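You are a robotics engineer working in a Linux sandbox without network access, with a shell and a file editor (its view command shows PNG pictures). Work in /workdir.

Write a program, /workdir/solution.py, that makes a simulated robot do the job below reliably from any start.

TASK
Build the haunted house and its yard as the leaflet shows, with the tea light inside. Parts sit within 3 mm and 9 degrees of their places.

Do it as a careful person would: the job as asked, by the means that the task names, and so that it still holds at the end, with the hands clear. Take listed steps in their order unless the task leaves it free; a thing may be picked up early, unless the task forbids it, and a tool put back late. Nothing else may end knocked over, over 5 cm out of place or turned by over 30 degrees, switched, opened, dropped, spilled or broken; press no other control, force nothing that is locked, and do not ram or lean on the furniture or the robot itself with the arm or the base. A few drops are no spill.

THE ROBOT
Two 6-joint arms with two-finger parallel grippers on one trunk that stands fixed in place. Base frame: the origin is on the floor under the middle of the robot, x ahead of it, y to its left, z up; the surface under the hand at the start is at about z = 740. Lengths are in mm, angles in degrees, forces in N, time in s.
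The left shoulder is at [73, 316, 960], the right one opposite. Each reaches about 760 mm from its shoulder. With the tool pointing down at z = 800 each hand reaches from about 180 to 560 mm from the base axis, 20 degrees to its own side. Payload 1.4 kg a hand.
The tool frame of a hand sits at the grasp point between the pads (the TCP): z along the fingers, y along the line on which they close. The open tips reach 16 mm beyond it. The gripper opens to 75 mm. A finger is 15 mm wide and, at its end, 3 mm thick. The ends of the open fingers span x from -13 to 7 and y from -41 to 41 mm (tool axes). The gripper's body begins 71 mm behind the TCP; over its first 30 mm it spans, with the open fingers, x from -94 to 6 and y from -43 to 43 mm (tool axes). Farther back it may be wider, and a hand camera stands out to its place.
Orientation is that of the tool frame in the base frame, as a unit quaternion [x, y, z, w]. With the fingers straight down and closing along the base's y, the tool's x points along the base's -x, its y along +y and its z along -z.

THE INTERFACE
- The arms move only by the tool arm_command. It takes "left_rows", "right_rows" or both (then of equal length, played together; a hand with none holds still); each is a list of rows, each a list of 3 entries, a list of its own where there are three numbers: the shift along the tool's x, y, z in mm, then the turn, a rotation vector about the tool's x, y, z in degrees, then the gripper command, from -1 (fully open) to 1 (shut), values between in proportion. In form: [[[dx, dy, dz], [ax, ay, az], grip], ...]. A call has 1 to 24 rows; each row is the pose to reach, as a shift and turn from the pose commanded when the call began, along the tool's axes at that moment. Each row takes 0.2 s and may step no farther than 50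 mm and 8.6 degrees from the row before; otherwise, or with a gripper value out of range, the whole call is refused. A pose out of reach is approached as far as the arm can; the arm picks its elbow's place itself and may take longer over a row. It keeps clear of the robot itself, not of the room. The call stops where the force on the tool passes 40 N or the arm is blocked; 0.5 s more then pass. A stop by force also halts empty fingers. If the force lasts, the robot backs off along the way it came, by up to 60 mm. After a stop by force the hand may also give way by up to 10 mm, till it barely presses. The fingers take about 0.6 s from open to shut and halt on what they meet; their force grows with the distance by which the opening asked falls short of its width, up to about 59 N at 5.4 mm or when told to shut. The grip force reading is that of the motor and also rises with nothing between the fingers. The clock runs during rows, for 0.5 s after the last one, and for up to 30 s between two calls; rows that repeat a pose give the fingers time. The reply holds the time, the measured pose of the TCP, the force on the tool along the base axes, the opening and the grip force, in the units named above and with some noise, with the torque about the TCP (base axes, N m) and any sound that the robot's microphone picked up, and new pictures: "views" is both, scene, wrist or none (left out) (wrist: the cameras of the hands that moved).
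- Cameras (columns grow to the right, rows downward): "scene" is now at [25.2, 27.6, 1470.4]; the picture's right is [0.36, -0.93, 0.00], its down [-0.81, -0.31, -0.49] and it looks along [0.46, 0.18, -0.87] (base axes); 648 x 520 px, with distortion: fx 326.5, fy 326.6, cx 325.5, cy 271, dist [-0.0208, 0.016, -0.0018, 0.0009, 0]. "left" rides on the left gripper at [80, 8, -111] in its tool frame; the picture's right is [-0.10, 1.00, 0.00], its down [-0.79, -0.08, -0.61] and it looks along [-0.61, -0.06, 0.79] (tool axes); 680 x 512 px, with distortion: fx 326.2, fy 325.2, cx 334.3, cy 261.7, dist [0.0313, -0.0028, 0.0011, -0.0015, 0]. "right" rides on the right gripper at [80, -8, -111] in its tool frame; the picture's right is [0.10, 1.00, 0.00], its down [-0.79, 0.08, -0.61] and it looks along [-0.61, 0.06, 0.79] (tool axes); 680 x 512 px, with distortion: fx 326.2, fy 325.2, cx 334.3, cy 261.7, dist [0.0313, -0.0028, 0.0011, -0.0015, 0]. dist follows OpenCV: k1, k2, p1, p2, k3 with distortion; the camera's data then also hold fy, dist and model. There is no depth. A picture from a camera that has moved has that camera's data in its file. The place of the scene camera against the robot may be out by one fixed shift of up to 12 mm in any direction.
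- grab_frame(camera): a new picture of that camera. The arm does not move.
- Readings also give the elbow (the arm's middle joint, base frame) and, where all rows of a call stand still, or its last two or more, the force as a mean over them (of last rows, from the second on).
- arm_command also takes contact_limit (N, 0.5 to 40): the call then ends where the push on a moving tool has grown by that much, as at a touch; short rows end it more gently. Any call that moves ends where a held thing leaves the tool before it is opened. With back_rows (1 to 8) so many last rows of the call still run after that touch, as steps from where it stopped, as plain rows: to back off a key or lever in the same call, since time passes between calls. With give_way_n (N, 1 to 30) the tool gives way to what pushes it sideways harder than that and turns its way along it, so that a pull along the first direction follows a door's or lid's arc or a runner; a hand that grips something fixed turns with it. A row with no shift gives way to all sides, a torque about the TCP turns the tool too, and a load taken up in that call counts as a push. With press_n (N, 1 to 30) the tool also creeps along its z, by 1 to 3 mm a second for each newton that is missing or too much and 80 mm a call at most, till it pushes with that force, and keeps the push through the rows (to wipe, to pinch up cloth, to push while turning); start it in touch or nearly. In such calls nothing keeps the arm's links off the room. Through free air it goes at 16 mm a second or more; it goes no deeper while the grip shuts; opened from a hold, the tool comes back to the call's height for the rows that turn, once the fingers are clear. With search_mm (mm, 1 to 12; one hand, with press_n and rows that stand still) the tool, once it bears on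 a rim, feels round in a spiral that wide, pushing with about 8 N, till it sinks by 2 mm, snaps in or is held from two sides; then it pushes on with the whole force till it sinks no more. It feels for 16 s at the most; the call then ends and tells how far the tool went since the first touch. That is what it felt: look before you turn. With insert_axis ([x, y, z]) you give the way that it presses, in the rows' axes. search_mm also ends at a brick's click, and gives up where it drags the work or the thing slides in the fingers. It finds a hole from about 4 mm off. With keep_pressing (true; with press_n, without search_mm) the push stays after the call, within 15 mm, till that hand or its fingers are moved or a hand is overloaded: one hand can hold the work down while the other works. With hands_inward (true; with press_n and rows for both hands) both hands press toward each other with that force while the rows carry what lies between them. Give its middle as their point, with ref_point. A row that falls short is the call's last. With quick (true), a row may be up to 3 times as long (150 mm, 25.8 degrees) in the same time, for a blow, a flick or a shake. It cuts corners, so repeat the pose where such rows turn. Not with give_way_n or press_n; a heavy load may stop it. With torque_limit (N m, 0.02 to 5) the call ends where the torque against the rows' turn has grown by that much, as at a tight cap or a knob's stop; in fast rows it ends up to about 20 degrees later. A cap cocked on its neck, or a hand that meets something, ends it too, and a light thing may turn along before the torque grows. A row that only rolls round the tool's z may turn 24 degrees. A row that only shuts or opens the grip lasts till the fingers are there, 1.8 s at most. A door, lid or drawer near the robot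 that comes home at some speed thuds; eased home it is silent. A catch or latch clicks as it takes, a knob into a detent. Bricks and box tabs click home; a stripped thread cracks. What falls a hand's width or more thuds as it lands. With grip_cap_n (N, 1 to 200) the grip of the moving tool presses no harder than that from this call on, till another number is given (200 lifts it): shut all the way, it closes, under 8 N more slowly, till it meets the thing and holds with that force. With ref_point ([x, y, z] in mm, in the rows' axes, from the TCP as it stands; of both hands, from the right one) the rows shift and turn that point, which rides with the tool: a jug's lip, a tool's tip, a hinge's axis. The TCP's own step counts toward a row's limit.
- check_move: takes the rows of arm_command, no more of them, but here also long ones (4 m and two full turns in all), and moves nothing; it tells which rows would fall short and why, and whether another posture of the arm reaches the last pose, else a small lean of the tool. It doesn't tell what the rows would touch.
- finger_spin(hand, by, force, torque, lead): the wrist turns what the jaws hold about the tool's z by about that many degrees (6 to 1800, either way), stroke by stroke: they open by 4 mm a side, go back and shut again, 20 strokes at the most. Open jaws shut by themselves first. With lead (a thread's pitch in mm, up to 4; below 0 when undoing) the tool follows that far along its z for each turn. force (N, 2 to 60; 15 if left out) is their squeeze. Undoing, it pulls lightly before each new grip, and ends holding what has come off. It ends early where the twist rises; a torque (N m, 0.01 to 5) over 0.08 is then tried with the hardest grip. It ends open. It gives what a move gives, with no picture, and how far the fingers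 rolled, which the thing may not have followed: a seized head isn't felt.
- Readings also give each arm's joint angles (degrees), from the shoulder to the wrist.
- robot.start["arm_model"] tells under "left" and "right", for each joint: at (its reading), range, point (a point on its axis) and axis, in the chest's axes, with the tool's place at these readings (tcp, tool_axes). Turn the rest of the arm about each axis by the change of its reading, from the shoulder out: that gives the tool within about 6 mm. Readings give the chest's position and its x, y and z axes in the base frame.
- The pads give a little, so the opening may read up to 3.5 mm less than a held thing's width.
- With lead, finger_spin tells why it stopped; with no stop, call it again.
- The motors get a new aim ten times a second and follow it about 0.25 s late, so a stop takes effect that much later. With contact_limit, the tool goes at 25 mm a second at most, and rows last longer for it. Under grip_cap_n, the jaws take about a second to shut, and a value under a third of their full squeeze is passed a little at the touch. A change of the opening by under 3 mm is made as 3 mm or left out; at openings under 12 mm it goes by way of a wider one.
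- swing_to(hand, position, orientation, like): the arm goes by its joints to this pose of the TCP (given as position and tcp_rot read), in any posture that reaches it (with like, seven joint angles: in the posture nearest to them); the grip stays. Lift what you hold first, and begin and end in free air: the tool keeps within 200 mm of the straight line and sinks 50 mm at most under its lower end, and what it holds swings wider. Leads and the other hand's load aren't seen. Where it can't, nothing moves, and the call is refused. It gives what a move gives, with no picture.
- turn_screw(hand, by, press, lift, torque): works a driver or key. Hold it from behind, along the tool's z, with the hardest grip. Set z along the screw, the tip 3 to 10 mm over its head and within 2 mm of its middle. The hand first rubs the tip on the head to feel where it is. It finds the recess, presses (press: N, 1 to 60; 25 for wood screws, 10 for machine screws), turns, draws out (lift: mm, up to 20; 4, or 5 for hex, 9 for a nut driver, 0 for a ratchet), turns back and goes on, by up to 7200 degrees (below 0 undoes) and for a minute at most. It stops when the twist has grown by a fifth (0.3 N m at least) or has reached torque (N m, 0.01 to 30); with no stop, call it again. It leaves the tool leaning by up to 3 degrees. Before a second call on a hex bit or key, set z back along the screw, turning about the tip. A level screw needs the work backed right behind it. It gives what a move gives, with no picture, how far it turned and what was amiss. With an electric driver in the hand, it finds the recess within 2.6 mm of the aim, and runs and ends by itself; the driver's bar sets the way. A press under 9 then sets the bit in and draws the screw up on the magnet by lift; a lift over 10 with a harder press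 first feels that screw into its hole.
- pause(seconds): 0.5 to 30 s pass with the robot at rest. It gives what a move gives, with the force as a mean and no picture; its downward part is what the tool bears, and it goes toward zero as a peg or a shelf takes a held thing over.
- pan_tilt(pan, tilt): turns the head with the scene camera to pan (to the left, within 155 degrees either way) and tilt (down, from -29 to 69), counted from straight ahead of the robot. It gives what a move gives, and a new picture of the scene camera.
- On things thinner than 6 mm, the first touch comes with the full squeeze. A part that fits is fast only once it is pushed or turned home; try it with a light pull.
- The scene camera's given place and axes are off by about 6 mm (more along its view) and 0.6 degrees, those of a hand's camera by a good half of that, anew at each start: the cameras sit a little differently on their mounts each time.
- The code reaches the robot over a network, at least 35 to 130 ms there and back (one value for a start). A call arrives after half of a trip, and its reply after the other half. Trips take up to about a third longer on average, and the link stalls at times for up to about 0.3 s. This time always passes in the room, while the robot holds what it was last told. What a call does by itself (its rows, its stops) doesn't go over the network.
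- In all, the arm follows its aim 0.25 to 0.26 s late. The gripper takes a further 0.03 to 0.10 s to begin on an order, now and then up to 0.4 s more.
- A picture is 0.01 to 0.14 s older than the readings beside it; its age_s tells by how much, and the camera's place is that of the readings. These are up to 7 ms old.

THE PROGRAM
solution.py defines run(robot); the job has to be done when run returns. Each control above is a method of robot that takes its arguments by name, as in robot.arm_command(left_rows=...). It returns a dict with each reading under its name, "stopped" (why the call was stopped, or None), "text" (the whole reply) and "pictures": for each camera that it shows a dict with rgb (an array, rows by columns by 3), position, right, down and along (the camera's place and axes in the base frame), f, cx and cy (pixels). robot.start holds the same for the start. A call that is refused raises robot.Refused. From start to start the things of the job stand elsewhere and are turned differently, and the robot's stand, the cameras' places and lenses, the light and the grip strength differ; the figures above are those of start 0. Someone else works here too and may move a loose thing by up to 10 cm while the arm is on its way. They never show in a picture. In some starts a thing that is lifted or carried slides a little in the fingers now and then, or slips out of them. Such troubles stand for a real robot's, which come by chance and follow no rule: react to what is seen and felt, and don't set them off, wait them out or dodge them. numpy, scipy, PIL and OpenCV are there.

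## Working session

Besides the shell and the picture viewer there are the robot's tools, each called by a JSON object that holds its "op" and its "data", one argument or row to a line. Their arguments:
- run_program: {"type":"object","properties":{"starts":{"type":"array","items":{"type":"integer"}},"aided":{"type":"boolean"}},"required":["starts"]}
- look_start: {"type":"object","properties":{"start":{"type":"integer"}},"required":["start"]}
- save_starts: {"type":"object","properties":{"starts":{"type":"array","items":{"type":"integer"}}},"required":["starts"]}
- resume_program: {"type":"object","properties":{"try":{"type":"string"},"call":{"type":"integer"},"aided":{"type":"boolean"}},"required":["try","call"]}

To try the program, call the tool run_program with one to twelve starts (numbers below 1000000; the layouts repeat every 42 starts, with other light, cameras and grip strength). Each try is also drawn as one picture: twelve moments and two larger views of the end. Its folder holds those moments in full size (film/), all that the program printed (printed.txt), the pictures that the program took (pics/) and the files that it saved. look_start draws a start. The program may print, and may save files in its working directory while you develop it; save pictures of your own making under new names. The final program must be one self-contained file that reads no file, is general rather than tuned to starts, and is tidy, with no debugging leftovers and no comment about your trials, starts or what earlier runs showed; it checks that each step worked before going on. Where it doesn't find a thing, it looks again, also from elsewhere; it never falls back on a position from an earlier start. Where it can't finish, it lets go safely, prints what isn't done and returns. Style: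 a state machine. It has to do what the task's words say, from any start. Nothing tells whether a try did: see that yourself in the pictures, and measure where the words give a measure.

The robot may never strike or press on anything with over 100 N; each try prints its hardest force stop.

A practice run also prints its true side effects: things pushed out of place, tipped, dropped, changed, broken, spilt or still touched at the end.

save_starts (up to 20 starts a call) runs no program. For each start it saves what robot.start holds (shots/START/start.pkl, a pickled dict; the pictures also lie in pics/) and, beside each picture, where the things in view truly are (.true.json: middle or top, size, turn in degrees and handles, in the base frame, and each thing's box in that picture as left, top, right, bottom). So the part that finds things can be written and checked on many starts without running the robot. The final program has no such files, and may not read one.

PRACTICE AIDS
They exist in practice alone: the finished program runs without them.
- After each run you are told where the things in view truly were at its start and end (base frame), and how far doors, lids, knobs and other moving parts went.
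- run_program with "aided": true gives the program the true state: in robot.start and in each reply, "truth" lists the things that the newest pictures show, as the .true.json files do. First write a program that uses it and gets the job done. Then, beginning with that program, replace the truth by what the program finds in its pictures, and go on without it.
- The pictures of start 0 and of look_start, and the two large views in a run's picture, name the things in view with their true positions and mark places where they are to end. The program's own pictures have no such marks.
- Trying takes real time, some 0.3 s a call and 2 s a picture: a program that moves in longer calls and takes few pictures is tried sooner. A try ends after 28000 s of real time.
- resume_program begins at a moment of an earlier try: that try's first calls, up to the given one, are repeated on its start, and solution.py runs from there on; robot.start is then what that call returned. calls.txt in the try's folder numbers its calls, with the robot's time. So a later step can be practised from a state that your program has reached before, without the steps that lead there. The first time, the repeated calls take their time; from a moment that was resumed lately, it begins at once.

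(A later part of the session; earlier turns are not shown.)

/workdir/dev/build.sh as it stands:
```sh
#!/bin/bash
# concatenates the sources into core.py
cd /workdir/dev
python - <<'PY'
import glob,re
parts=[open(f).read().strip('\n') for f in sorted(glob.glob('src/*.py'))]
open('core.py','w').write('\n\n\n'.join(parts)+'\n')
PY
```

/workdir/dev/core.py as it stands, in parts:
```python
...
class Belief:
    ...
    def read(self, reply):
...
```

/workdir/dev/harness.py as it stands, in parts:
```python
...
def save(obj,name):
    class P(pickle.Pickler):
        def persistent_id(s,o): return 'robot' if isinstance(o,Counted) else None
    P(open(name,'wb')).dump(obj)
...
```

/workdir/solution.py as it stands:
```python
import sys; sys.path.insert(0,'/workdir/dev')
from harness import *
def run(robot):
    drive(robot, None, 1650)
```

```bash
cd /workdir/dev; ./build.sh; cp core.py /workdir/solution.py; cd /workdir; sed -n 1,50p solution.py; echo ...; grep -n -i "open(\|pickle\|\.load\|truth\|debug\|trial\|todo:\|fixme\|start [0-9]\|earlier\|imwrite\|print(" solution.py; python3 -m pyflakes solution.py 2>&1 | head; python3 -c "import ast;ast.parse(open('/workdir/solution.py').read());print('ok')"; awk 'length>130' solution.py | wc -l; grep -n "#" solution.py | grep -v "# ----" | cut -c1-170 | head -80
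```

```text
"""Builds the haunted house and its yard from the kit, in the leaflet's order, with the tea light inside.

The pieces' outlines are fitted to the pictures; one Kalman filter learns from these fits where the things
are and how the arms' readings err. One hand takes each piece and leads it into its joint, while the other
hand's camera watches. `Job`, at the end of the file, is the state machine.
"""

import copy
import itertools
import math
from collections import Counter
from contextlib import suppress
from dataclasses import dataclass, replace
from enum import Enum, auto
from functools import cached_property, lru_cache

import cv2
import numpy as np
from scipy.sparse.csgraph import dijkstra
from scipy.spatial import ConvexHull
from scipy.spatial.transform import Rotation

# --------------------------------------------------------------------------
# Poses (4 x 4 matrices; mm and degrees)
# --------------------------------------------------------------------------


def turn(axis, degrees):
    """Turn about a coordinate axis; an array of angles gives an array of poses."""
    angle = np.radians(degrees)
    i, j = (axis + 1) % 3, (axis + 2) % 3
    T = np.zeros(np.shape(angle) + (4, 4))
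    T[..., axis, axis] = T[..., 3, 3] = 1
    T[..., i, i] = T[..., j, j] = np.cos(angle)
    T[..., j, i] = np.sin(angle)
    T[..., i, j] = -T[..., j, i]
    return T


def shift(x=0.0, y=0.0, z=0.0):
    T = np.eye(4)
    T[:3, 3] = x, y, z
    return T


def twist(v):
    """Pose from a shift and a rotation vector (six numbers, or rows of six)."""
    v = np.asarray(v, float)
    T = np.zeros(v.shape[:-1] + (4, 4))
    if v.ndim == 1:
...
776:        self.loads = {hand: belief.children(hand) for hand in SIDE}
781:        for name in self.loads[hand]:
807:        room.loads = {hand: [] for hand in SIDE}
828:            apply(inv(self.tools[hand]) @ self.poses[name], SKINS[kind_of(name)]) for name in self.loads[hand]])
837:        skip = [*skip, *self.loads[hand], *(self.loads[OTHER[hand]] if alone else ())]
1651:def footprint(name, pose):
1714:        for name in todo:
1721:        return [footprint(board, pose) for pose in ramp(self.belief.pose(board), goal, 3)]
1728:            apart(outline, footprint(name, self.belief.pose(name))) for outline in self.passing(slide.board, slide.goal)) < 6]
1733:        others = [footprint(name, self.belief.pose(name)) for name in BOARDS if name != board]
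1735:            others += [footprint("base", shift(x) @ self.belief.pose("base")) for x in (-90, -180)]
1736:        least = [min(6.0, apart(footprint(board, here), other)) - 0.1 for other in others]
1907:        corners = {name: footprint(name, self.belief.pose(name)) for name in SEARCHES if self.belief.pose(name)[2, 3] > 0}
2521:        if self.undone + self.todo:
2522:            print("Not done:", ", ".join(self.undone + self.todo))
2524:            print("The haunted house and its yard are built.")
2530:            print(f"{state.name.lower()}: {trouble}")
2546:        if name in self.todo:
2553:        print("not found:", name)
2562:            print("not found:", ", ".join(lost))
2613:        if not self.todo:
python3.13: No module named pyflakes
ok
5
24:# Poses (4 x 4 matrices; mm and degrees)
99:# The robot
182:# The kit: every piece is a few extruded outlines
359:SHAPES["roof board"] = [  # x down the slope from the slots' middle, z up from the underside
385:# The room that the robot takes up
446:             + [(3, (0, 0, 0), 48), (3, (0, 0, 36), 48), (3, (-58, 0, 70), 44), (4, (0, 0, 0), 42)])  # link, middle, radius
448:ARM_BERTHS = ARM_RADII + ([0] * 5 + [30] * 2 + [12] * 4 + [0] * 4)  # the robot keeps the other arm well off an elbow
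456:# The leaflet, and how each piece can be held
466:    place: np.ndarray  # in the board's frame
467:    joint: str = "slot"  # or "lap", "pegs", "recess", "flat"
468:    stroke: float = TAB  # from where the piece first meets its mates to its place
488:LEAFLET = {  # in the order of its steps
524:FINGERTIP, PAD = 15.5, 5.0  # beyond the tool's point
525:PAD_PLACES = {  # where the middle of the pads may lie on each plate, the best first
531:EDGE_PLACES = {  # x, z, width
538:    pose: np.ndarray  # of the tool, in the piece's frame
592:# What is known: one Kalman filter over the arms' errors and the things' poses
595:ARM_ERRORS = {  # block: spread before anything is seen
610:    parent: str  # a thing, a hand or None for the room
619:    play: float = 0.0  # how far the first joint's link trails its motor
755:# The room at one moment: what is in the way of a hand or of a camera
758:FAR = 30.0  # clearances are not told apart beyond this
950:# Seeing: the models' edges are fitted to the edges in a picture
1105:    pose: np.ndarray  # model in camera
1107:    share: float  # of the expected edges that were found
1108:    amount: float  # of edge that was found
1109:    surprise: float  # squared distance from what was expected, in standard deviations
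1111:    lesson: tuple = ()  # what the belief needs to learn from it
1306:# Moving the arms
1309:STICTION = np.array([0.09, 0.42, 0.22, 0.2, 0.1, 0.3])  # how far each joint trails its command while it moves
1310:STIFFNESS = np.array([80, 80, 80, 12, 10, 10]) * 1000 * math.pi / 180  # N mm per degree
1466:# Planning: which hand takes a piece, how, and whether it is set down on the way
1469:BACK_OFF, HOVER = 32.0, 13.0  # from a grasp along the fingers; over a joint
1470:TAKING_GAP, LEAVING_GAP = 17.0, 9.5  # how much wider than the piece the jaws open
1472:RACK_SHIFTS = [(x, y) for x in (-39, -22, 22, 39) for y in (-15, 0, 15)] + [(-32, 28), (-32, -28)]  # it stays near its place
1473:LATER = 0.93  # what a step's cost counts for, against the step before it
1557:    index: int  # of the grasp
1810:# Finding the things
1823:    side: tuple  # the range of y where it is sought first
1827:    alike: tuple = (np.eye(4),)  # poses in which it looks much the same
1858:        self.misses = {name: [] for name in SEARCHES}  # where close looks have lately failed to show a thing
1872:        if name in LOOSE:  # not among the drawings on the leaflet, which stands behind the boards
2036:# Skills: taking hold, measuring what is held, fitting it, letting go
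2039:IN_FINGERS = np.array([0.7, 0.2, 0.7, 0.3, 0.7, 0.3])  # doubt about a held piece, in the tool's axes
2040:SLIPS = np.array([1.0, 0, 1.0, 0, 1.5, 0])  # how it may slide there
2043:FLEX, PAD_GIVE = [0.1, 0.15, 0.2, 0.6, 0.6, 0.5], [0.5, 0.3, 0.5, 1.0, 0.7, 0.7]  # under a push, unseen by the motors
2044:LANDING = np.array([0, -2.0])  # where a leading edge is set down: along its joint, and across it toward the far wall
2045:SLIP_ON_SLOPE, SUNK = 2.4, -1.5  # how far it slips downhill as it lands; how deep it is once it has hooked in
2060:        self.watched_from = []  # the directions from which the other hand has looked at the held piece
2171:            if rise(0) > 4.5:  # it had come out, and now stands on the board
2239:        if self.name == "bat":  # a push on the ridge's outer end would lever it up
2392:            if self.spot.joint == "slot" and across > -1.1:  # a slot is too narrow for a leaning edge to sink far
2475:# The job, as a state machine
2512:        self.misfits = []  # the spots and manners in which the held piece has not gone in
```

{"op": "run_program", "data": {
  "starts": [588,595,596,599,602,605,607,608,609,610,612,614],
  "aided": false
}}

```text
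start 588: the program ran to its end; ended at 1027 s after 681 calls; force stops 0; side effects: none; picture: runs/042_start588/film.png
truly, at the start (base frame, mm): yard base middle [504.0, 149.0, 746.0], turned -89.0 degrees; side wall middle [386.0, 512.0, 783.0], turned -90.0 degrees; side wall middle [385.0, 376.0, 783.0], turned -90.0 degrees; window gable middle [545.0, 375.0, 805.0], turned -90.0 degrees; door gable middle [546.0, 511.0, 805.0], turned -90.0 degrees; chimney ridge middle [321.0, 499.0, 775.0], turned -90.0 degrees; bat cutout middle [320.0, 364.0, 765.0], turned -90.0 degrees; forked tree middle [461.0, 503.0, 800.0], turned -90.0 degrees; tall tree middle [460.0, 383.0, 805.0], turned -90.0 degrees; gravestone cutout middle [465.0, -10.0, 768.0], turned -90.0 degrees; gravestone cutout middle [465.0, -145.0, 768.0], turned -90.0 degrees; ghost cutout middle [465.0, -80.0, 777.0], turned -90.0 degrees; yard pumpkin middle [465.0, -213.0, 770.0], turned -90.0 degrees; picket fence middle [535.0, -55.0, 767.0], turned -90.0 degrees; picket fence middle [535.0, -175.0, 767.0], turned -90.0 degrees; roof board middle [310.0, -12.0, 763.0], turned 175.0 degrees
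truly, at the end (base frame, mm): yard base middle [387.0, 169.0, 746.0], turned -98.0 degrees; side wall middle [439.0, 239.0, 783.0], turned 173.0 degrees; side wall middle [428.0, 156.0, 783.0], turned -7.0 degrees; window gable middle [475.0, 192.0, 806.0], turned -97.0 degrees; door gable middle [392.0, 203.0, 806.0], turned -98.0 degrees; chimney ridge middle [424.0, 199.0, 875.0], turned -7.0 degrees; bat cutout middle [372.0, 206.0, 880.0], turned -97.0 degrees; forked tree middle [432.0, 88.0, 800.0], turned -98.0 degrees; tall tree middle [432.0, 88.0, 813.0], turned -8.0 degrees; gravestone cutout middle [363.0, 123.0, 768.0], turned -97.0 degrees; gravestone cutout middle [357.0, 80.0, 768.0], turned -97.0 degrees; ghost cutout middle [347.0, 260.0, 777.0], turned -98.0 degrees; yard pumpkin middle [327.0, 154.0, 770.0], turned -98.0 degrees; picket fence middle [301.0, 251.0, 768.0], turned -97.0 degrees; picket fence middle [283.0, 112.0, 768.0], turned -98.0 degrees; roof board middle [428.0, 158.0, 848.0], turned -97.0 degrees
pick: the tea light is not where it was
The haunted house and its yard are built.

start 595: the program ran to its end; ended at 912 s after 571 calls; force stops 0; side effects: none; picture: runs/042_start595/film.png
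truly, at the start (base frame, mm): yard base middle [406.0, -34.0, 746.0], turned -88.0 degrees; side wall middle [333.0, 312.0, 783.0], turned -89.0 degrees; side wall middle [336.0, 176.0, 783.0], turned -89.0 degrees; window gable middle [496.0, 180.0, 805.0], turned -89.0 degrees; door gable middle [493.0, 316.0, 805.0], turned -89.0 degrees; chimney ridge middle [268.0, 297.0, 775.0], turned -89.0 degrees; bat cutout middle [271.0, 162.0, 765.0], turned -89.0 degrees; forked tree middle [408.0, 306.0, 800.0], turned -89.0 degrees; tall tree middle [411.0, 186.0, 805.0], turned -89.0 degrees; gravestone cutout middle [403.0, -204.0, 768.0], turned -88.0 degrees; gravestone cutout middle [409.0, -339.0, 768.0], turned -88.0 degrees; ghost cutout middle [406.0, -274.0, 777.0], turned -88.0 degrees; yard pumpkin middle [412.0, -407.0, 770.0], turned -88.0 degrees; picket fence middle [475.0, -246.0, 767.0], turned -88.0 degrees; picket fence middle [480.0, -366.0, 767.0], turned -88.0 degrees; roof board middle [294.0, -205.0, 763.0], turned -162.0 degrees
truly, at the end (base frame, mm): yard base middle [406.0, -34.0, 746.0], turned -88.0 degrees; side wall middle [445.0, 45.0, 783.0], turned 3.0 degrees; side wall middle [448.0, -39.0, 783.0], turned 3.0 degrees; window gable middle [488.0, 5.0, 806.0], turned -87.0 degrees; door gable middle [404.0, 1.0, 806.0], turned -87.0 degrees; chimney ridge middle [437.0, 2.0, 875.0], turned 3.0 degrees; bat cutout middle [384.0, 0.0, 880.0], turned -87.0 degrees; forked tree middle [464.0, -105.0, 800.0], turned -87.0 degrees; tall tree middle [464.0, -105.0, 813.0], turned 3.0 degrees; gravestone cutout middle [390.0, -83.0, 768.0], turned -88.0 degrees; gravestone cutout middle [392.0, -127.0, 768.0], turned -87.0 degrees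; ghost cutout middle [350.0, 49.0, 777.0], turned -88.0 degrees; yard pumpkin middle [349.0, -59.0, 770.0], turned -87.0 degrees; picket fence middle [307.0, 32.0, 768.0], turned -88.0 degrees; picket fence middle [313.0, -108.0, 768.0], turned -88.0 degrees; roof board middle [448.0, -38.0, 848.0], turned -87.0 degrees
The haunted house and its yard are built.

start 596: the program ran to its end; ended at 935 s after 616 calls; force stops 0; side effects: none; picture: runs/042_start596/film.png
truly, at the start (base frame, mm): yard base middle [475.0, 10.0, 746.0], turned -90.0 degrees; side wall middle [393.0, 349.0, 783.0], turned -90.0 degrees; side wall middle [393.0, 213.0, 783.0], turned -90.0 degrees; window gable middle [553.0, 213.0, 805.0], turned -90.0 degrees; door gable middle [553.0, 349.0, 805.0], turned -90.0 degrees; chimney ridge middle [328.0, 336.0, 775.0], turned -90.0 degrees; bat cutout middle [328.0, 202.0, 765.0], turned -90.0 degrees; forked tree middle [468.0, 341.0, 800.0], turned -90.0 degrees; tall tree middle [468.0, 221.0, 805.0], turned -90.0 degrees; gravestone cutout middle [465.0, -160.0, 768.0], turned -90.0 degrees; gravestone cutout middle [465.0, -295.0, 768.0], turned -90.0 degrees; ghost cutout middle [465.0, -230.0, 777.0], turned -90.0 degrees; yard pumpkin middle [465.0, -363.0, 770.0], turned -90.0 degrees; picket fence middle [535.0, -205.0, 767.0], turned -90.0 degrees; picket fence middle [535.0, -325.0, 767.0], turned -90.0 degrees; roof board middle [387.0, -138.0, 763.0], turned -83.0 degrees
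truly, at the end (base frame, mm): yard base middle [474.0, 10.0, 746.0], turned -90.0 degrees; side wall middle [516.0, 88.0, 783.0], turned 0.0 degrees; side wall middle [516.0, 4.0, 783.0], turned 0.0 degrees; window gable middle [558.0, 46.0, 806.0], turned -90.0 degrees; door gable middle [474.0, 46.0, 806.0], turned -90.0 degrees; chimney ridge middle [507.0, 46.0, 875.0], turned 0.0 degrees; bat cutout middle [454.0, 46.0, 880.0], turned -90.0 degrees; forked tree middle [529.0, -64.0, 800.0], turned -90.0 degrees; tall tree middle [529.0, -64.0, 813.0], turned 0.0 degrees; gravestone cutout middle [456.0, -38.0, 768.0], turned -90.0 degrees; gravestone cutout middle [456.0, -82.0, 768.0], turned -90.0 degrees; ghost cutout middle [422.0, 95.0, 777.0], turned -90.0 degrees; yard pumpkin middle [416.0, -12.0, 770.0], turned -90.0 degrees; picket fence middle [378.0, 81.0, 768.0], turned -90.0 degrees; picket fence middle [378.0, -59.0, 768.0], turned -90.0 degrees; roof board middle [516.0, 5.0, 848.0], turned -90.0 degrees
The haunted house and its yard are built.

start 599: the program ran to its end; ended at 1056 s after 690 calls; force stops 0; side effects: none; picture: runs/042_start599/film.png
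truly, at the start (base frame, mm): yard base middle [500.0, 45.0, 746.0], turned 10.0 degrees; side wall middle [430.0, 403.0, 783.0], turned -90.0 degrees; side wall middle [430.0, 267.0, 783.0], turned -90.0 degrees; window gable middle [590.0, 267.0, 805.0], turned -90.0 degrees; door gable middle [590.0, 403.0, 805.0], turned -90.0 degrees; chimney ridge middle [365.0, 390.0, 775.0], turned -90.0 degrees; bat cutout middle [365.0, 255.0, 765.0], turned -90.0 degrees; forked tree middle [505.0, 395.0, 800.0], turned -90.0 degrees; tall tree middle [505.0, 275.0, 805.0], turned -90.0 degrees; gravestone cutout middle [500.0, -127.0, 768.0], turned -90.0 degrees; gravestone cutout middle [499.0, -262.0, 768.0], turned -90.0 degrees; ghost cutout middle [499.0, -197.0, 777.0], turned -90.0 degrees; yard pumpkin middle [498.0, -330.0, 770.0], turned -90.0 degrees; picket fence middle [569.0, -172.0, 767.0], turned -90.0 degrees; picket fence middle [568.0, -292.0, 767.0], turned -90.0 degrees; roof board middle [396.0, -122.0, 763.0], turned 61.0 degrees
truly, at the end (base frame, mm): yard base middle [391.0, 44.0, 746.0], turned 19.0 degrees; side wall middle [305.0, 59.0, 783.0], turned 109.0 degrees; side wall middle [384.0, 86.0, 783.0], turned 109.0 degrees; window gable middle [331.0, 112.0, 806.0], turned 19.0 degrees; door gable middle [358.0, 33.0, 806.0], turned 19.0 degrees; chimney ridge middle [348.0, 64.0, 875.0], turned 109.0 degrees; bat cutout middle [365.0, 14.0, 880.0], turned 19.0 degrees; forked tree middle [443.0, 120.0, 800.0], turned 19.0 degrees; tall tree middle [443.0, 120.0, 813.0], turned 109.0 degrees; gravestone cutout middle [443.0, 43.0, 768.0], turned 19.0 degrees; gravestone cutout middle [484.0, 57.0, 768.0], turned 19.0 degrees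; ghost cutout middle [328.0, -33.0, 777.0], turned 19.0 degrees; yard pumpkin middle [431.0, -3.0, 770.0], turned 19.0 degrees; picket fence middle [357.0, -69.0, 768.0], turned 19.0 degrees; picket fence middle [489.0, -24.0, 768.0], turned 19.0 degrees; roof board middle [383.0, 85.0, 848.0], turned 19.0 degrees
The haunted house and its yard are built.

start 602: the program ran to its end; ended at 1150 s after 742 calls; force stops 0; side effects: none; picture: runs/042_start602/film.png
truly, at the start (base frame, mm): yard base middle [586.0, -40.0, 746.0], turned -89.0 degrees; side wall middle [485.0, 299.0, 783.0], turned -88.0 degrees; side wall middle [489.0, 163.0, 783.0], turned -88.0 degrees; window gable middle [649.0, 168.0, 805.0], turned -88.0 degrees; door gable middle [645.0, 304.0, 805.0], turned -88.0 degrees; chimney ridge middle [420.0, 284.0, 775.0], turned -88.0 degrees; bat cutout middle [424.0, 149.0, 765.0], turned -88.0 degrees; forked tree middle [560.0, 294.0, 800.0], turned -88.0 degrees; tall tree middle [564.0, 174.0, 805.0], turned -88.0 degrees; gravestone cutout middle [547.0, -211.0, 768.0], turned -91.0 degrees; ghost cutout middle [546.0, -281.0, 777.0], turned -91.0 degrees; yard pumpkin middle [544.0, -414.0, 770.0], turned -91.0 degrees; picket fence middle [616.0, -257.0, 767.0], turned -91.0 degrees; roof board middle [405.0, -195.0, 763.0], turned 154.0 degrees; roof board middle [394.0, -340.0, 763.0], turned 80.0 degrees; battery tea light middle [385.0, -433.0, 771.0], turned -19.0 degrees
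truly, at the end (base frame, mm): yard base middle [442.0, -37.0, 746.0], turned -88.0 degrees; side wall middle [481.0, 42.0, 783.0], turned 2.0 degrees; side wall middle [485.0, -42.0, 783.0], turned 2.0 degrees; window gable middle [525.0, 1.0, 806.0], turned -88.0 degrees; door gable middle [441.0, -2.0, 806.0], turned -88.0 degrees; chimney ridge middle [473.0, 0.0, 875.0], turned 2.0 degrees; bat cutout middle [421.0, -2.0, 880.0], turned -88.0 degrees; forked tree middle [500.0, -109.0, 800.0], turned -88.0 degrees; tall tree middle [500.0, -109.0, 813.0], turned 2.0 degrees; gravestone cutout middle [426.0, -85.0, 768.0], turned -88.0 degrees; gravestone cutout middle [427.0, -129.0, 768.0], turned -88.0 degrees; ghost cutout middle [387.0, 46.0, 777.0], turned -88.0 degrees; yard pumpkin middle [385.0, -61.0, 770.0], turned -88.0 degrees; picket fence middle [343.0, 29.0, 768.0], turned -88.0 degrees; picket fence middle [349.0, -110.0, 768.0], turned -88.0 degrees; roof board middle [481.0, 40.0, 848.0], turned 92.0 degrees
The haunted house and its yard are built.

start 605: the program ran to its end; ended at 879 s after 572 calls; force stops 0; side effects: none; picture: runs/042_start605/film.png
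truly, at the start (base frame, mm): yard base middle [447.0, 67.0, 746.0], turned -87.0 degrees; side wall middle [313.0, 413.0, 783.0], turned -91.0 degrees; side wall middle [311.0, 277.0, 783.0], turned -91.0 degrees; window gable middle [471.0, 275.0, 805.0], turned -91.0 degrees; door gable middle [473.0, 411.0, 805.0], turned -91.0 degrees; chimney ridge middle [248.0, 401.0, 775.0], turned -91.0 degrees; bat cutout middle [246.0, 266.0, 765.0], turned -91.0 degrees; forked tree middle [388.0, 404.0, 800.0], turned -91.0 degrees; tall tree middle [386.0, 284.0, 805.0], turned -91.0 degrees; gravestone cutout middle [397.0, -105.0, 768.0], turned -89.0 degrees; gravestone cutout middle [400.0, -240.0, 768.0], turned -89.0 degrees; ghost cutout middle [399.0, -175.0, 777.0], turned -89.0 degrees; yard pumpkin middle [401.0, -308.0, 770.0], turned -89.0 degrees; picket fence middle [468.0, -149.0, 767.0], turned -89.0 degrees; picket fence middle [471.0, -269.0, 767.0], turned -89.0 degrees; roof board middle [298.0, -137.0, 763.0], turned -89.0 degrees
truly, at the end (base frame, mm): yard base middle [444.0, 66.0, 746.0], turned -87.0 degrees; side wall middle [482.0, 145.0, 783.0], turned -177.0 degrees; side wall middle [486.0, 61.0, 783.0], turned 3.0 degrees; window gable middle [526.0, 106.0, 806.0], turned -87.0 degrees; door gable middle [442.0, 101.0, 806.0], turned -87.0 degrees; chimney ridge middle [475.0, 103.0, 875.0], turned 3.0 degrees; bat cutout middle [422.0, 100.0, 880.0], turned -87.0 degrees; forked tree middle [503.0, -5.0, 800.0], turned -87.0 degrees; tall tree middle [503.0, -5.0, 813.0], turned 3.0 degrees; gravestone cutout middle [428.0, 17.0, 768.0], turned -87.0 degrees; gravestone cutout middle [431.0, -27.0, 768.0], turned -87.0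 degrees; ghost cutout middle [388.0, 148.0, 777.0], turned -87.0 degrees; yard pumpkin middle [387.0, 41.0, 770.0], turned -87.0 degrees; picket fence middle [345.0, 132.0, 768.0], turned -87.0 degrees; picket fence middle [352.0, -8.0, 768.0], turned -87.0 degrees; roof board middle [486.0, 63.0, 848.0], turned -87.0 degrees
The haunted house and its yard are built.

start 607: the program ran to its end; ended at 1085 s after 692 calls; force stops 0; side effects: none; picture: runs/042_start607/film.png
truly, at the start (base frame, mm): yard base middle [457.0, 163.0, 746.0], turned -94.0 degrees; side wall middle [377.0, 503.0, 783.0], turned -88.0 degrees; side wall middle [382.0, 367.0, 783.0], turned -88.0 degrees; window gable middle [542.0, 373.0, 805.0], turned -88.0 degrees; door gable middle [537.0, 508.0, 805.0], turned -88.0 degrees; chimney ridge middle [313.0, 487.0, 775.0], turned -88.0 degrees; bat cutout middle [317.0, 353.0, 765.0], turned -88.0 degrees; forked tree middle [452.0, 498.0, 800.0], turned -88.0 degrees; tall tree middle [457.0, 378.0, 805.0], turned -88.0 degrees; gravestone cutout middle [465.0, -9.0, 768.0], turned -89.0 degrees; gravestone cutout middle [467.0, -144.0, 768.0], turned -89.0 degrees; ghost cutout middle [466.0, -79.0, 777.0], turned -89.0 degrees; yard pumpkin middle [469.0, -212.0, 770.0], turned -89.0 degrees; picket fence middle [536.0, -52.0, 767.0], turned -89.0 degrees; picket fence middle [538.0, -172.0, 767.0], turned -89.0 degrees; roof board middle [294.0, -28.0, 763.0], turned -1.0 degrees
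truly, at the end (base frame, mm): yard base middle [456.0, 163.0, 746.0], turned -94.0 degrees; side wall middle [503.0, 237.0, 783.0], turned 176.0 degrees; side wall middle [497.0, 153.0, 783.0], turned -4.0 degrees; window gable middle [542.0, 192.0, 806.0], turned -94.0 degrees; door gable middle [458.0, 198.0, 806.0], turned -94.0 degrees; chimney ridge middle [491.0, 196.0, 875.0], turned -4.0 degrees; bat cutout middle [438.0, 200.0, 880.0], turned -94.0 degrees; forked tree middle [506.0, 85.0, 800.0], turned -94.0 degrees; tall tree middle [506.0, 85.0, 813.0], turned -3.0 degrees; gravestone cutout middle [435.0, 116.0, 768.0], turned -94.0 degrees; gravestone cutout middle [432.0, 73.0, 768.0], turned -94.0 degrees; ghost cutout middle [410.0, 252.0, 777.0], turned -94.0 degrees; yard pumpkin middle [397.0, 145.0, 770.0], turned -94.0 degrees; picket fence middle [365.0, 240.0, 768.0], turned -94.0 degrees; picket fence middle [355.0, 100.0, 768.0], turned -94.0 degrees; roof board middle [497.0, 155.0, 848.0], turned -94.0 degrees
The haunted house and its yard are built.

start 608: the program ran to its end; ended at 967 s after 628 calls; force stops 0; side effects: none; picture: runs/042_start608/film.png
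truly, at the start (base frame, mm): yard base middle [498.0, 3.0, 746.0], turned -88.0 degrees; side wall middle [363.0, 340.0, 783.0], turned -89.0 degrees; side wall middle [366.0, 204.0, 783.0], turned -89.0 degrees; window gable middle [526.0, 208.0, 805.0], turned -89.0 degrees; door gable middle [523.0, 344.0, 805.0], turned -89.0 degrees; chimney ridge middle [298.0, 325.0, 775.0], turned -89.0 degrees; bat cutout middle [301.0, 191.0, 765.0], turned -89.0 degrees; forked tree middle [438.0, 334.0, 800.0], turned -89.0 degrees; tall tree middle [440.0, 214.0, 805.0], turned -89.0 degrees; gravestone cutout middle [462.0, -159.0, 768.0], turned -90.0 degrees; gravestone cutout middle [461.0, -294.0, 768.0], turned -90.0 degrees; ghost cutout middle [461.0, -229.0, 777.0], turned -90.0 degrees; yard pumpkin middle [461.0, -362.0, 770.0], turned -90.0 degrees; picket fence middle [532.0, -204.0, 767.0], turned -90.0 degrees; picket fence middle [531.0, -324.0, 767.0], turned -90.0 degrees; roof board middle [300.0, -144.0, 763.0], turned -13.0 degrees
truly, at the end (base frame, mm): yard base middle [494.0, 1.0, 746.0], turned -88.0 degrees; side wall middle [533.0, 80.0, 783.0], turned 2.0 degrees; side wall middle [536.0, -4.0, 783.0], turned 2.0 degrees; window gable middle [576.0, 39.0, 806.0], turned -88.0 degrees; door gable middle [493.0, 36.0, 806.0], turned -88.0 degrees; chimney ridge middle [525.0, 38.0, 875.0], turned 2.0 degrees; bat cutout middle [473.0, 36.0, 880.0], turned -86.0 degrees; forked tree middle [552.0, -70.0, 800.0], turned -88.0 degrees; tall tree middle [552.0, -71.0, 813.0], turned 2.0 degrees; gravestone cutout middle [478.0, -47.0, 768.0], turned -88.0 degrees; gravestone cutout middle [479.0, -92.0, 768.0], turned -88.0 degrees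; ghost cutout middle [439.0, 84.0, 777.0], turned -88.0 degrees; yard pumpkin middle [437.0, -23.0, 770.0], turned -88.0 degrees; picket fence middle [395.0, 68.0, 768.0], turned -88.0 degrees; picket fence middle [401.0, -72.0, 768.0], turned -88.0 degrees; roof board middle [536.0, -2.0, 848.0], turned -88.0 degrees
The haunted house and its yard are built.

start 609: the program ran to its end; ended at 892 s after 577 calls; force stops 0; side effects: none; picture: runs/042_start609/film.png
truly, at the start (base frame, mm): yard base middle [455.0, 168.0, 746.0], turned -89.0 degrees; side wall middle [339.0, 518.0, 783.0], turned -92.0 degrees; side wall middle [333.0, 382.0, 783.0], turned -92.0 degrees; window gable middle [493.0, 376.0, 805.0], turned -92.0 degrees; door gable middle [499.0, 512.0, 805.0], turned -92.0 degrees; chimney ridge middle [273.0, 508.0, 775.0], turned -92.0 degrees; bat cutout middle [268.0, 373.0, 765.0], turned -92.0 degrees; forked tree middle [413.0, 507.0, 800.0], turned -92.0 degrees; tall tree middle [409.0, 387.0, 805.0], turned -92.0 degrees; gravestone cutout middle [415.0, -10.0, 768.0], turned -90.0 degrees; gravestone cutout middle [415.0, -145.0, 768.0], turned -90.0 degrees; ghost cutout middle [415.0, -80.0, 777.0], turned -90.0 degrees; yard pumpkin middle [415.0, -213.0, 770.0], turned -90.0 degrees; picket fence middle [485.0, -55.0, 767.0], turned -90.0 degrees; picket fence middle [485.0, -175.0, 767.0], turned -90.0 degrees; roof board middle [309.0, -25.0, 763.0], turned 170.0 degrees
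truly, at the end (base frame, mm): yard base middle [442.0, 173.0, 746.0], turned -87.0 degrees; side wall middle [479.0, 252.0, 783.0], turned -177.0 degrees; side wall middle [484.0, 168.0, 783.0], turned 3.0 degrees; window gable middle [524.0, 213.0, 806.0], turned -87.0 degrees; door gable middle [440.0, 208.0, 806.0], turned -87.0 degrees; chimney ridge middle [472.0, 209.0, 875.0], turned 3.0 degrees; bat cutout middle [420.0, 206.0, 880.0], turned -86.0 degrees; forked tree middle [501.0, 102.0, 800.0], turned 94.0 degrees; tall tree middle [501.0, 102.0, 813.0], turned 4.0 degrees; gravestone cutout middle [427.0, 124.0, 768.0], turned -87.0 degrees; gravestone cutout middle [429.0, 80.0, 768.0], turned -87.0 degrees; ghost cutout middle [385.0, 255.0, 777.0], turned -87.0 degrees; yard pumpkin middle [385.0, 147.0, 770.0], turned -87.0 degrees; picket fence middle [342.0, 237.0, 768.0], turned -86.0 degrees; picket fence middle [350.0, 97.0, 768.0], turned -87.0 degrees; roof board middle [479.0, 250.0, 848.0], turned 93.0 degrees
The haunted house and its yard are built.

start 610: the program ran to its end; ended at 1015 s after 623 calls; force stops 1, the hardest at 40 N; side effects: none; picture: runs/042_start610/film.png
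truly, at the start (base frame, mm): yard base middle [535.0, 162.0, 746.0], turned -92.0 degrees; side wall middle [442.0, 499.0, 783.0], turned -91.0 degrees; side wall middle [440.0, 363.0, 783.0], turned -91.0 degrees; window gable middle [600.0, 360.0, 805.0], turned -91.0 degrees; door gable middle [602.0, 496.0, 805.0], turned -91.0 degrees; chimney ridge middle [377.0, 486.0, 775.0], turned -91.0 degrees; bat cutout middle [375.0, 352.0, 765.0], turned -91.0 degrees; forked tree middle [517.0, 490.0, 800.0], turned -91.0 degrees; tall tree middle [515.0, 370.0, 805.0], turned -91.0 degrees; gravestone cutout middle [513.0, -6.0, 768.0], turned -88.0 degrees; gravestone cutout middle [517.0, -141.0, 768.0], turned -88.0 degrees; ghost cutout middle [515.0, -76.0, 777.0], turned -88.0 degrees; yard pumpkin middle [519.0, -208.0, 770.0], turned -88.0 degrees; picket fence middle [584.0, -48.0, 767.0], turned -88.0 degrees; picket fence middle [588.0, -168.0, 767.0], turned -88.0 degrees; roof board middle [334.0, -11.0, 762.0], turned 177.0 degrees
truly, at the end (base frame, mm): yard base middle [452.0, 164.0, 746.0], turned -91.0 degrees; side wall middle [495.0, 240.0, 783.0], turned -1.0 degrees; side wall middle [494.0, 156.0, 783.0], turned -1.0 degrees; window gable middle [536.0, 198.0, 806.0], turned -91.0 degrees; door gable middle [452.0, 199.0, 806.0], turned -91.0 degrees; chimney ridge middle [485.0, 198.0, 875.0], turned -1.0 degrees; bat cutout middle [432.0, 199.0, 880.0], turned -91.0 degrees; forked tree middle [506.0, 89.0, 800.0], turned -91.0 degrees; tall tree middle [506.0, 89.0, 813.0], turned 0.0 degrees; gravestone cutout middle [433.0, 116.0, 768.0], turned -91.0 degrees; gravestone cutout middle [433.0, 72.0, 768.0], turned -91.0 degrees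; ghost cutout middle [401.0, 249.0, 777.0], turned -91.0 degrees; yard pumpkin middle [394.0, 142.0, 770.0], turned -91.0 degrees; picket fence middle [357.0, 235.0, 768.0], turned -91.0 degrees; picket fence middle [355.0, 95.0, 768.0], turned -91.0 degrees; roof board middle [494.0, 158.0, 848.0], turned -91.0 degrees
pick: the right arm stopped: stopped in row 1 (right hand): the force on the tool passed its limit at 40 N (the readings are from after the stop); the commanded pose is now the measured one
The haunted house and its yard are built.

start 612: the program ran to its end; ended at 1036 s after 654 calls; force stops 0; side effects: none; picture: runs/042_start612/film.png
truly, at the start (base frame, mm): yard base middle [443.0, 115.0, 746.0], turned 178.0 degrees; side wall middle [381.0, 453.0, 783.0], turned -88.0 degrees; side wall middle [386.0, 317.0, 783.0], turned -88.0 degrees; window gable middle [546.0, 323.0, 805.0], turned -88.0 degrees; door gable middle [541.0, 459.0, 805.0], turned -88.0 degrees; chimney ridge middle [316.0, 437.0, 775.0], turned -88.0 degrees; bat cutout middle [322.0, 302.0, 765.0], turned -88.0 degrees; forked tree middle [456.0, 448.0, 800.0], turned -88.0 degrees; tall tree middle [461.0, 328.0, 805.0], turned -88.0 degrees; gravestone cutout middle [470.0, -67.0, 768.0], turned -88.0 degrees; gravestone cutout middle [476.0, -202.0, 768.0], turned -88.0 degrees; ghost cutout middle [473.0, -137.0, 777.0], turned -88.0 degrees; yard pumpkin middle [479.0, -270.0, 770.0], turned -88.0 degrees; picket fence middle [542.0, -109.0, 767.0], turned -88.0 degrees; picket fence middle [547.0, -229.0, 767.0], turned -88.0 degrees; roof board middle [362.0, -68.0, 763.0], turned -110.0 degrees
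truly, at the end (base frame, mm): yard base middle [414.0, 113.0, 746.0], turned -174.0 degrees; side wall middle [495.0, 79.0, 783.0], turned -84.0 degrees; side wall middle [412.0, 70.0, 783.0], turned -84.0 degrees; window gable middle [458.0, 33.0, 806.0], turned -174.0 degrees; door gable middle [449.0, 117.0, 806.0], turned -174.0 degrees; chimney ridge middle [453.0, 84.0, 875.0], turned -84.0 degrees; bat cutout middle [447.0, 136.0, 880.0], turned -174.0 degrees; forked tree middle [346.0, 50.0, 800.0], turned -174.0 degrees; tall tree middle [346.0, 50.0, 813.0], turned -83.0 degrees; gravestone cutout middle [365.0, 126.0, 768.0], turned -174.0 degrees; gravestone cutout middle [321.0, 121.0, 768.0], turned -174.0 degrees; ghost cutout middle [494.0, 174.0, 777.0], turned -174.0 degrees; yard pumpkin middle [386.0, 168.0, 770.0], turned -174.0 degrees; picket fence middle [474.0, 216.0, 768.0], turned 6.0 degrees; picket fence middle [335.0, 201.0, 768.0], turned -174.0 degrees; roof board middle [413.0, 71.0, 848.0], turned -174.0 degrees
The haunted house and its yard are built.

start 614: the program ran to its end; ended at 846 s after 576 calls; force stops 0; side effects: none; picture: runs/042_start614/film.png
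truly, at the start (base frame, mm): yard base middle [425.0, -40.0, 746.0], turned -90.0 degrees; side wall middle [336.0, 313.0, 783.0], turned -94.0 degrees; side wall middle [326.0, 177.0, 783.0], turned -94.0 degrees; window gable middle [486.0, 166.0, 805.0], turned -94.0 degrees; door gable middle [495.0, 301.0, 805.0], turned -94.0 degrees; chimney ridge middle [270.0, 304.0, 775.0], turned -94.0 degrees; bat cutout middle [261.0, 170.0, 765.0], turned -94.0 degrees; forked tree middle [410.0, 300.0, 800.0], turned -94.0 degrees; tall tree middle [402.0, 180.0, 805.0], turned -94.0 degrees; gravestone cutout middle [415.0, -210.0, 768.0], turned -90.0 degrees; gravestone cutout middle [415.0, -345.0, 768.0], turned -90.0 degrees; ghost cutout middle [415.0, -280.0, 777.0], turned -90.0 degrees; yard pumpkin middle [415.0, -413.0, 770.0], turned -90.0 degrees; picket fence middle [485.0, -255.0, 767.0], turned -90.0 degrees; picket fence middle [485.0, -375.0, 767.0], turned -90.0 degrees; roof board middle [320.0, -198.0, 763.0], turned 91.0 degrees
truly, at the end (base frame, mm): yard base middle [425.0, -41.0, 746.0], turned -90.0 degrees; side wall middle [467.0, 36.0, 783.0], turned 0.0 degrees; side wall middle [467.0, -48.0, 783.0], turned 0.0 degrees; window gable middle [509.0, -6.0, 806.0], turned -90.0 degrees; door gable middle [425.0, -6.0, 806.0], turned -90.0 degrees; chimney ridge middle [457.0, -7.0, 875.0], turned 0.0 degrees; bat cutout middle [405.0, -7.0, 880.0], turned -90.0 degrees; forked tree middle [479.0, -115.0, 800.0], turned -90.0 degrees; tall tree middle [479.0, -115.0, 813.0], turned 0.0 degrees; gravestone cutout middle [406.0, -89.0, 768.0], turned -90.0 degrees; gravestone cutout middle [406.0, -133.0, 768.0], turned -90.0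 degrees; ghost cutout middle [373.0, 44.0, 777.0], turned -90.0 degrees; yard pumpkin middle [367.0, -63.0, 770.0], turned -90.0 degrees; picket fence middle [329.0, 29.0, 768.0], turned -90.0 degrees; picket fence middle [328.0, -111.0, 768.0], turned -90.0 degrees; roof board middle [467.0, 34.0, 848.0], turned 90.0 degrees
The haunted house and its yard are built.
```

```bash
cd /workdir/runs/042_start610; ls; grep -n -i "stop" calls.txt | cut -c1-300; head -5 calls.txt | cut -c1-300; ls pics | head -60
```

```text
calls.txt
film
film.png
pics
printed.txt
solution.py
1 2.4 s arm_command
2 4.8 s arm_command
3 5.0 s grab_frame
4 13.1 s arm_command
5 13.2 s grab_frame
000_left.json
000_left.png
000_right.json
000_right.png
000_scene.json
000_scene.png
003_scene.json
003_scene.png
006_left.json
006_left.png
008_left.json
008_left.png
011_left.json
011_left.png
013_left.json
013_left.png
017_right.json
017_right.png
020_right.json
020_right.png
022_right.json
022_right.png
024_right.json
024_right.png
027_right.json
027_right.png
029_right.json
029_right.png
032_right.json
032_right.png
035_left.json
035_left.png
038_left.json
038_left.png
047_left.json
047_left.png
048_scene.json
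048_scene.png
051_left.json
051_left.png
053_left.json
053_left.png
060_left.json
060_left.png
061_scene.json
061_scene.png
064_right.json
064_right.png
066_right.json
066_right.png
072_left.json
072_left.png
073_right.json
073_right.png
077_left.json
077_left.png
078_right.json
078_right.png
082_scene.json
082_scene.png
```

View /workdir/runs/042_start610/film.png

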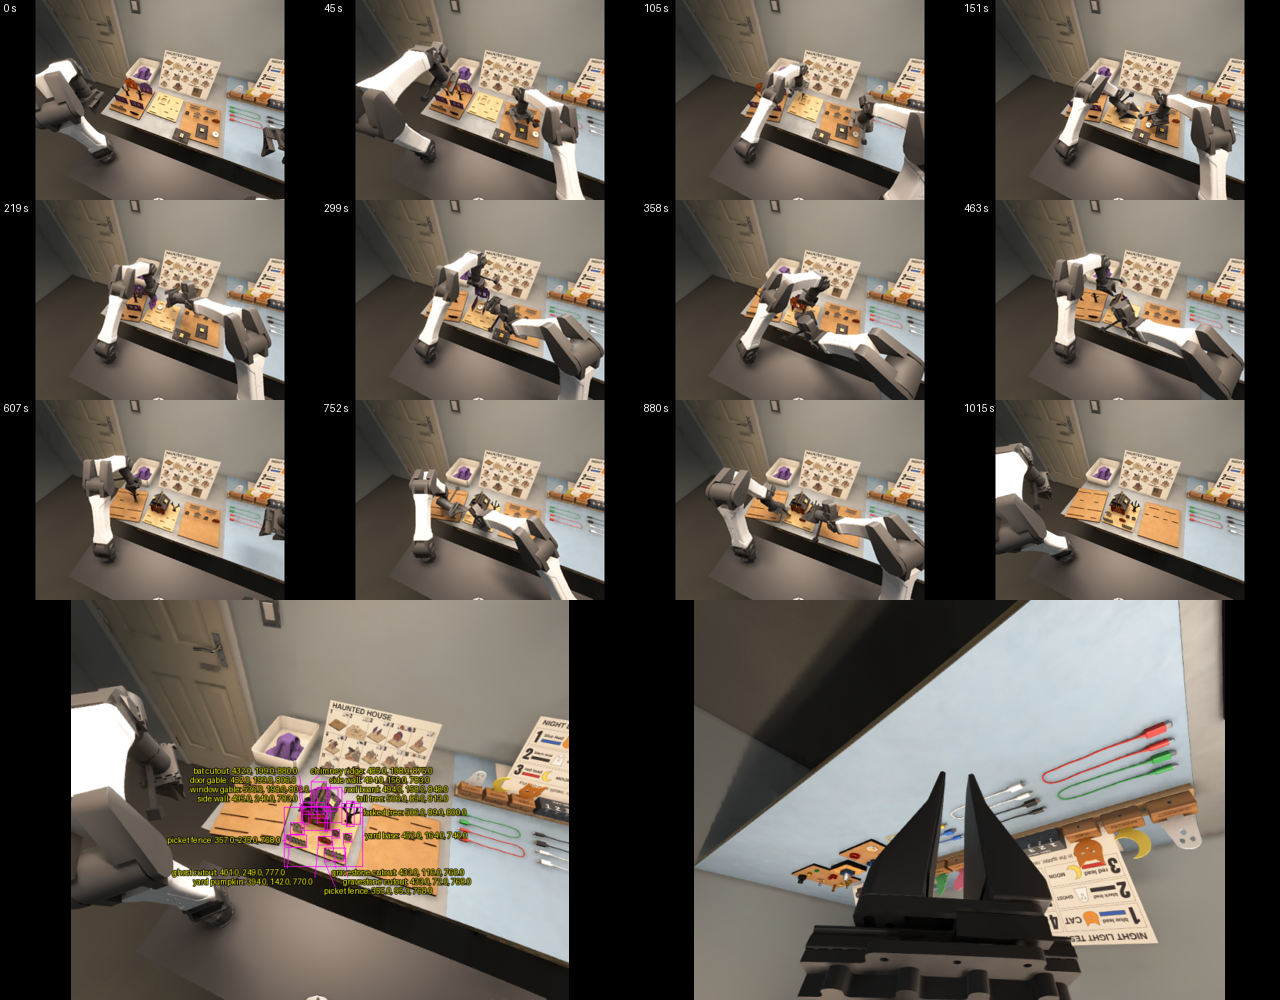

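```bash
cd /workdir/runs/042_start610; grep -n -B12 -A10 "swing" calls.txt | cut -c1-100; cat printed.txt; ls film
```

```text
573-573 931.9 s arm_command
574-574 932.0 s grab_frame
575-575 932.1 s grab_frame
576-576 933.7 s arm_command
577-577 934.9 s arm_command
578-578 937.3 s arm_command
579-579 937.4 s grab_frame
580-580 942.7 s arm_command
581-581 942.8 s grab_frame
582-582 944.1 s arm_command
583-583 945.3 s arm_command
584-584 946.0 s arm_command
585:585 946.8 s swing_to
586-586 948.4 s arm_command
587-587 948.5 s grab_frame
588-588 950.7 s arm_command
589-589 950.8 s grab_frame
590-590 952.3 s arm_command
591-591 954.0 s arm_command
592-592 958.0 s arm_command
593-593 961.6 s arm_command
594-594 961.7 s grab_frame
595-595 962.0 s grab_frame
pick: the right arm stopped: stopped in row 1 (right hand): the force on the tool passed its limit at 40 N (the readings are from after the stop); the commanded pose is now the measured one
The haunted house and its yard are built.
00_0s.png
01_45s.png
02_105s.png
03_151s.png
04_219s.png
05_299s.png
06_358s.png
07_463s.png
08_607s.png
09_752s.png
10_880s.png
11_1015s.png
```

```bash
cd /workdir/runs/042_start610; ls pics | awk -F_ '$1>=574 && $1<=600' | grep png; python3 - <<'E'
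from PIL import Image
import glob,json
fs=[f for f in sorted(glob.glob('pics/*.png')) if 578<=int(f[5:8])<=590]
print(fs)
for f in fs:
    j=json.load(open(f[:-4]+'.json')); print(f,{k:j[k] for k in j if k in('position','along')})
W=Image.new('RGB',(680*2,512*2))
for i,f in enumerate(fs[:4]): W.paste(Image.open(f),(680*(i%2),512*(i//2)))
W.save('/workdir/tmp/s610.png')
E
```

```text
574_left.png
581_right.png
582_left.png
584_right.png
585_left.png
587_right.png
588_left.png
592_right.png
594_right.png
597_right.png
['pics/581_right.png', 'pics/582_left.png', 'pics/584_right.png', 'pics/585_left.png', 'pics/587_right.png', 'pics/588_left.png']
pics/581_right.png {'position': [247.3, 34.5, 887.0], 'along': [0.7374, 0.6753, -0.0118]}
pics/582_left.png {'position': [341.5, 214.9, 935.7], 'along': [0.3214, 0.3069, -0.8958]}
pics/584_right.png {'position': [247.2, 34.4, 886.9], 'along': [0.7373, 0.6754, -0.0122]}
pics/585_left.png {'position': [338.3, 215.1, 934.1], 'along': [0.3305, 0.3106, -0.8913]}
pics/587_right.png {'position': [247.3, 34.2, 886.9], 'along': [0.7371, 0.6757, -0.0126]}
pics/588_left.png {'position': [390.7, 214.3, 937.2], 'along': [0.0712, 0.3093, -0.9483]}
```

View /workdir/tmp/s610.png

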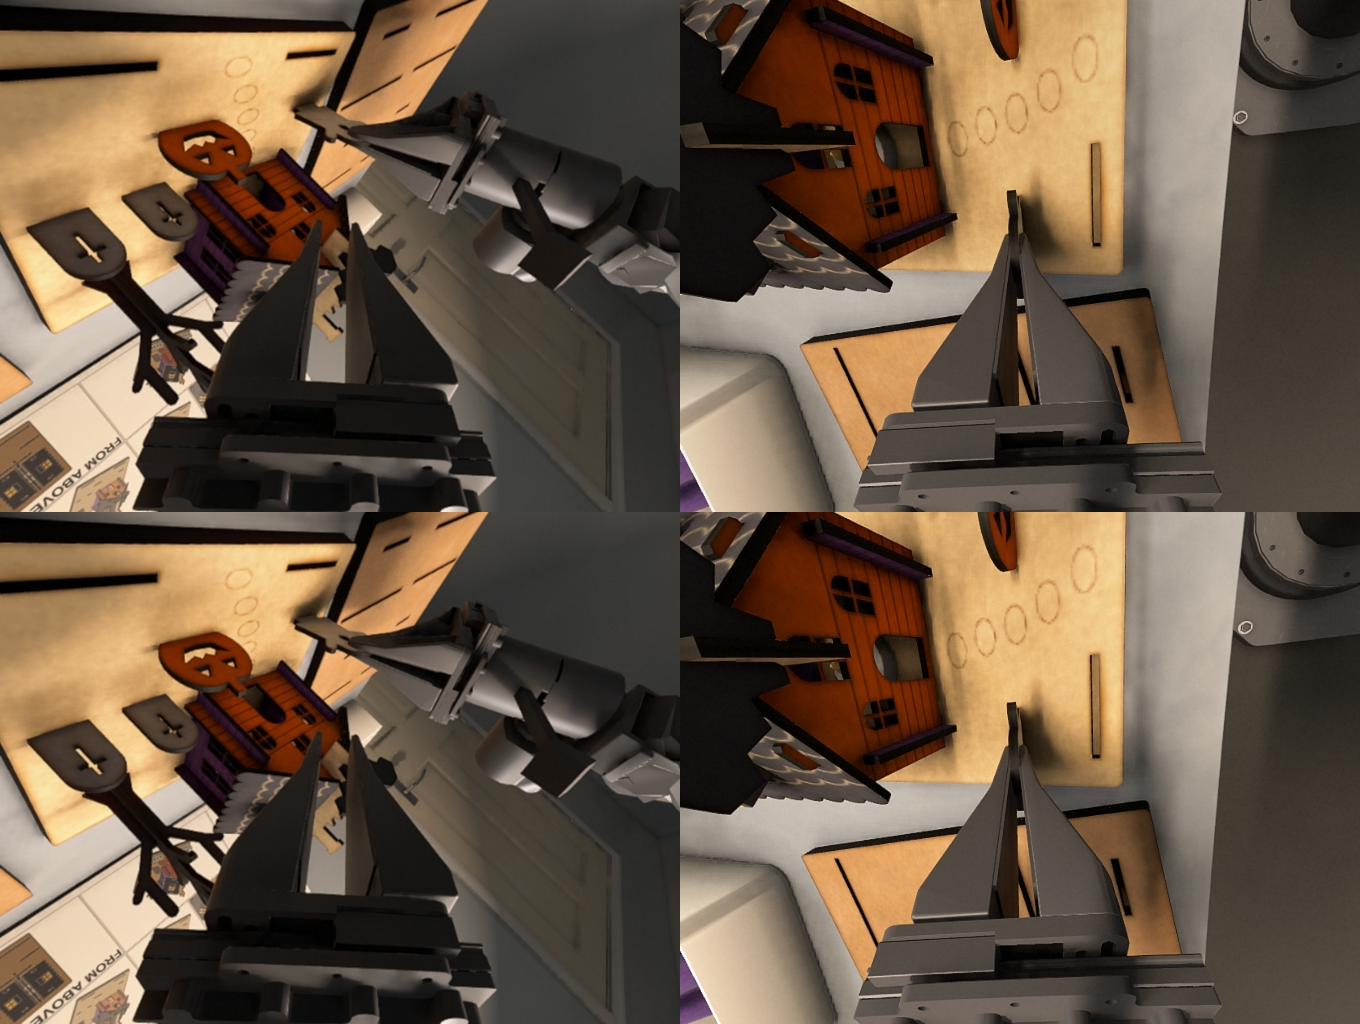

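```bash
cd /workdir/runs/042_start610; python3 - <<'E'
from PIL import Image
import glob,json
calls=[l.split() for l in open('calls.txt')]
g=[int(c[0]) for c in calls if c[3] in('grab_frame','pan_tilt')]
fs=[f for f in sorted(glob.glob('pics/*.png')) if not f.startswith('pics/000')]
print(len(g),len(fs))
sel=[(n,f) for n,f in zip(g,fs) if n in(579,581,587,589,594,595)]
for n,f in sel:
    j=json.load(open(f[:-4]+'.json')); print(n,f,{k:j[k] for k in j if k in('position','along')})
W=Image.new('RGB',(680*2,512*2))
for i,(n,f) in enumerate(sel[1:5]): W.paste(Image.open(f),(680*(i%2),512*(i//2)))
W.save('/workdir/tmp/s610.png')
E
```

```text
228 228
579 pics/622_left.png {'position': [213.9, 327.7, 922.6], 'along': [0.6907, -0.0899, -0.7175]}
581 pics/624_right.png {'position': [594.4, -312.5, 887.7], 'along': [-0.0507, 0.9308, -0.362]}
587 pics/630_right.png {'position': [593.7, -290.9, 913.1], 'along': [-0.0375, 0.8579, -0.5125]}
589 pics/632_right.png {'position': [593.5, -281.1, 858.1], 'along': [-0.0333, 0.8574, -0.5136]}
594 pics/637_left.png {'position': [229.2, 306.3, 851.3], 'along': [0.7237, -0.6662, -0.1801]}
595 pics/638_right.png {'position': [322.9, -8.5, 875.4], 'along': [0.1186, 0.8801, -0.4598]}
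```

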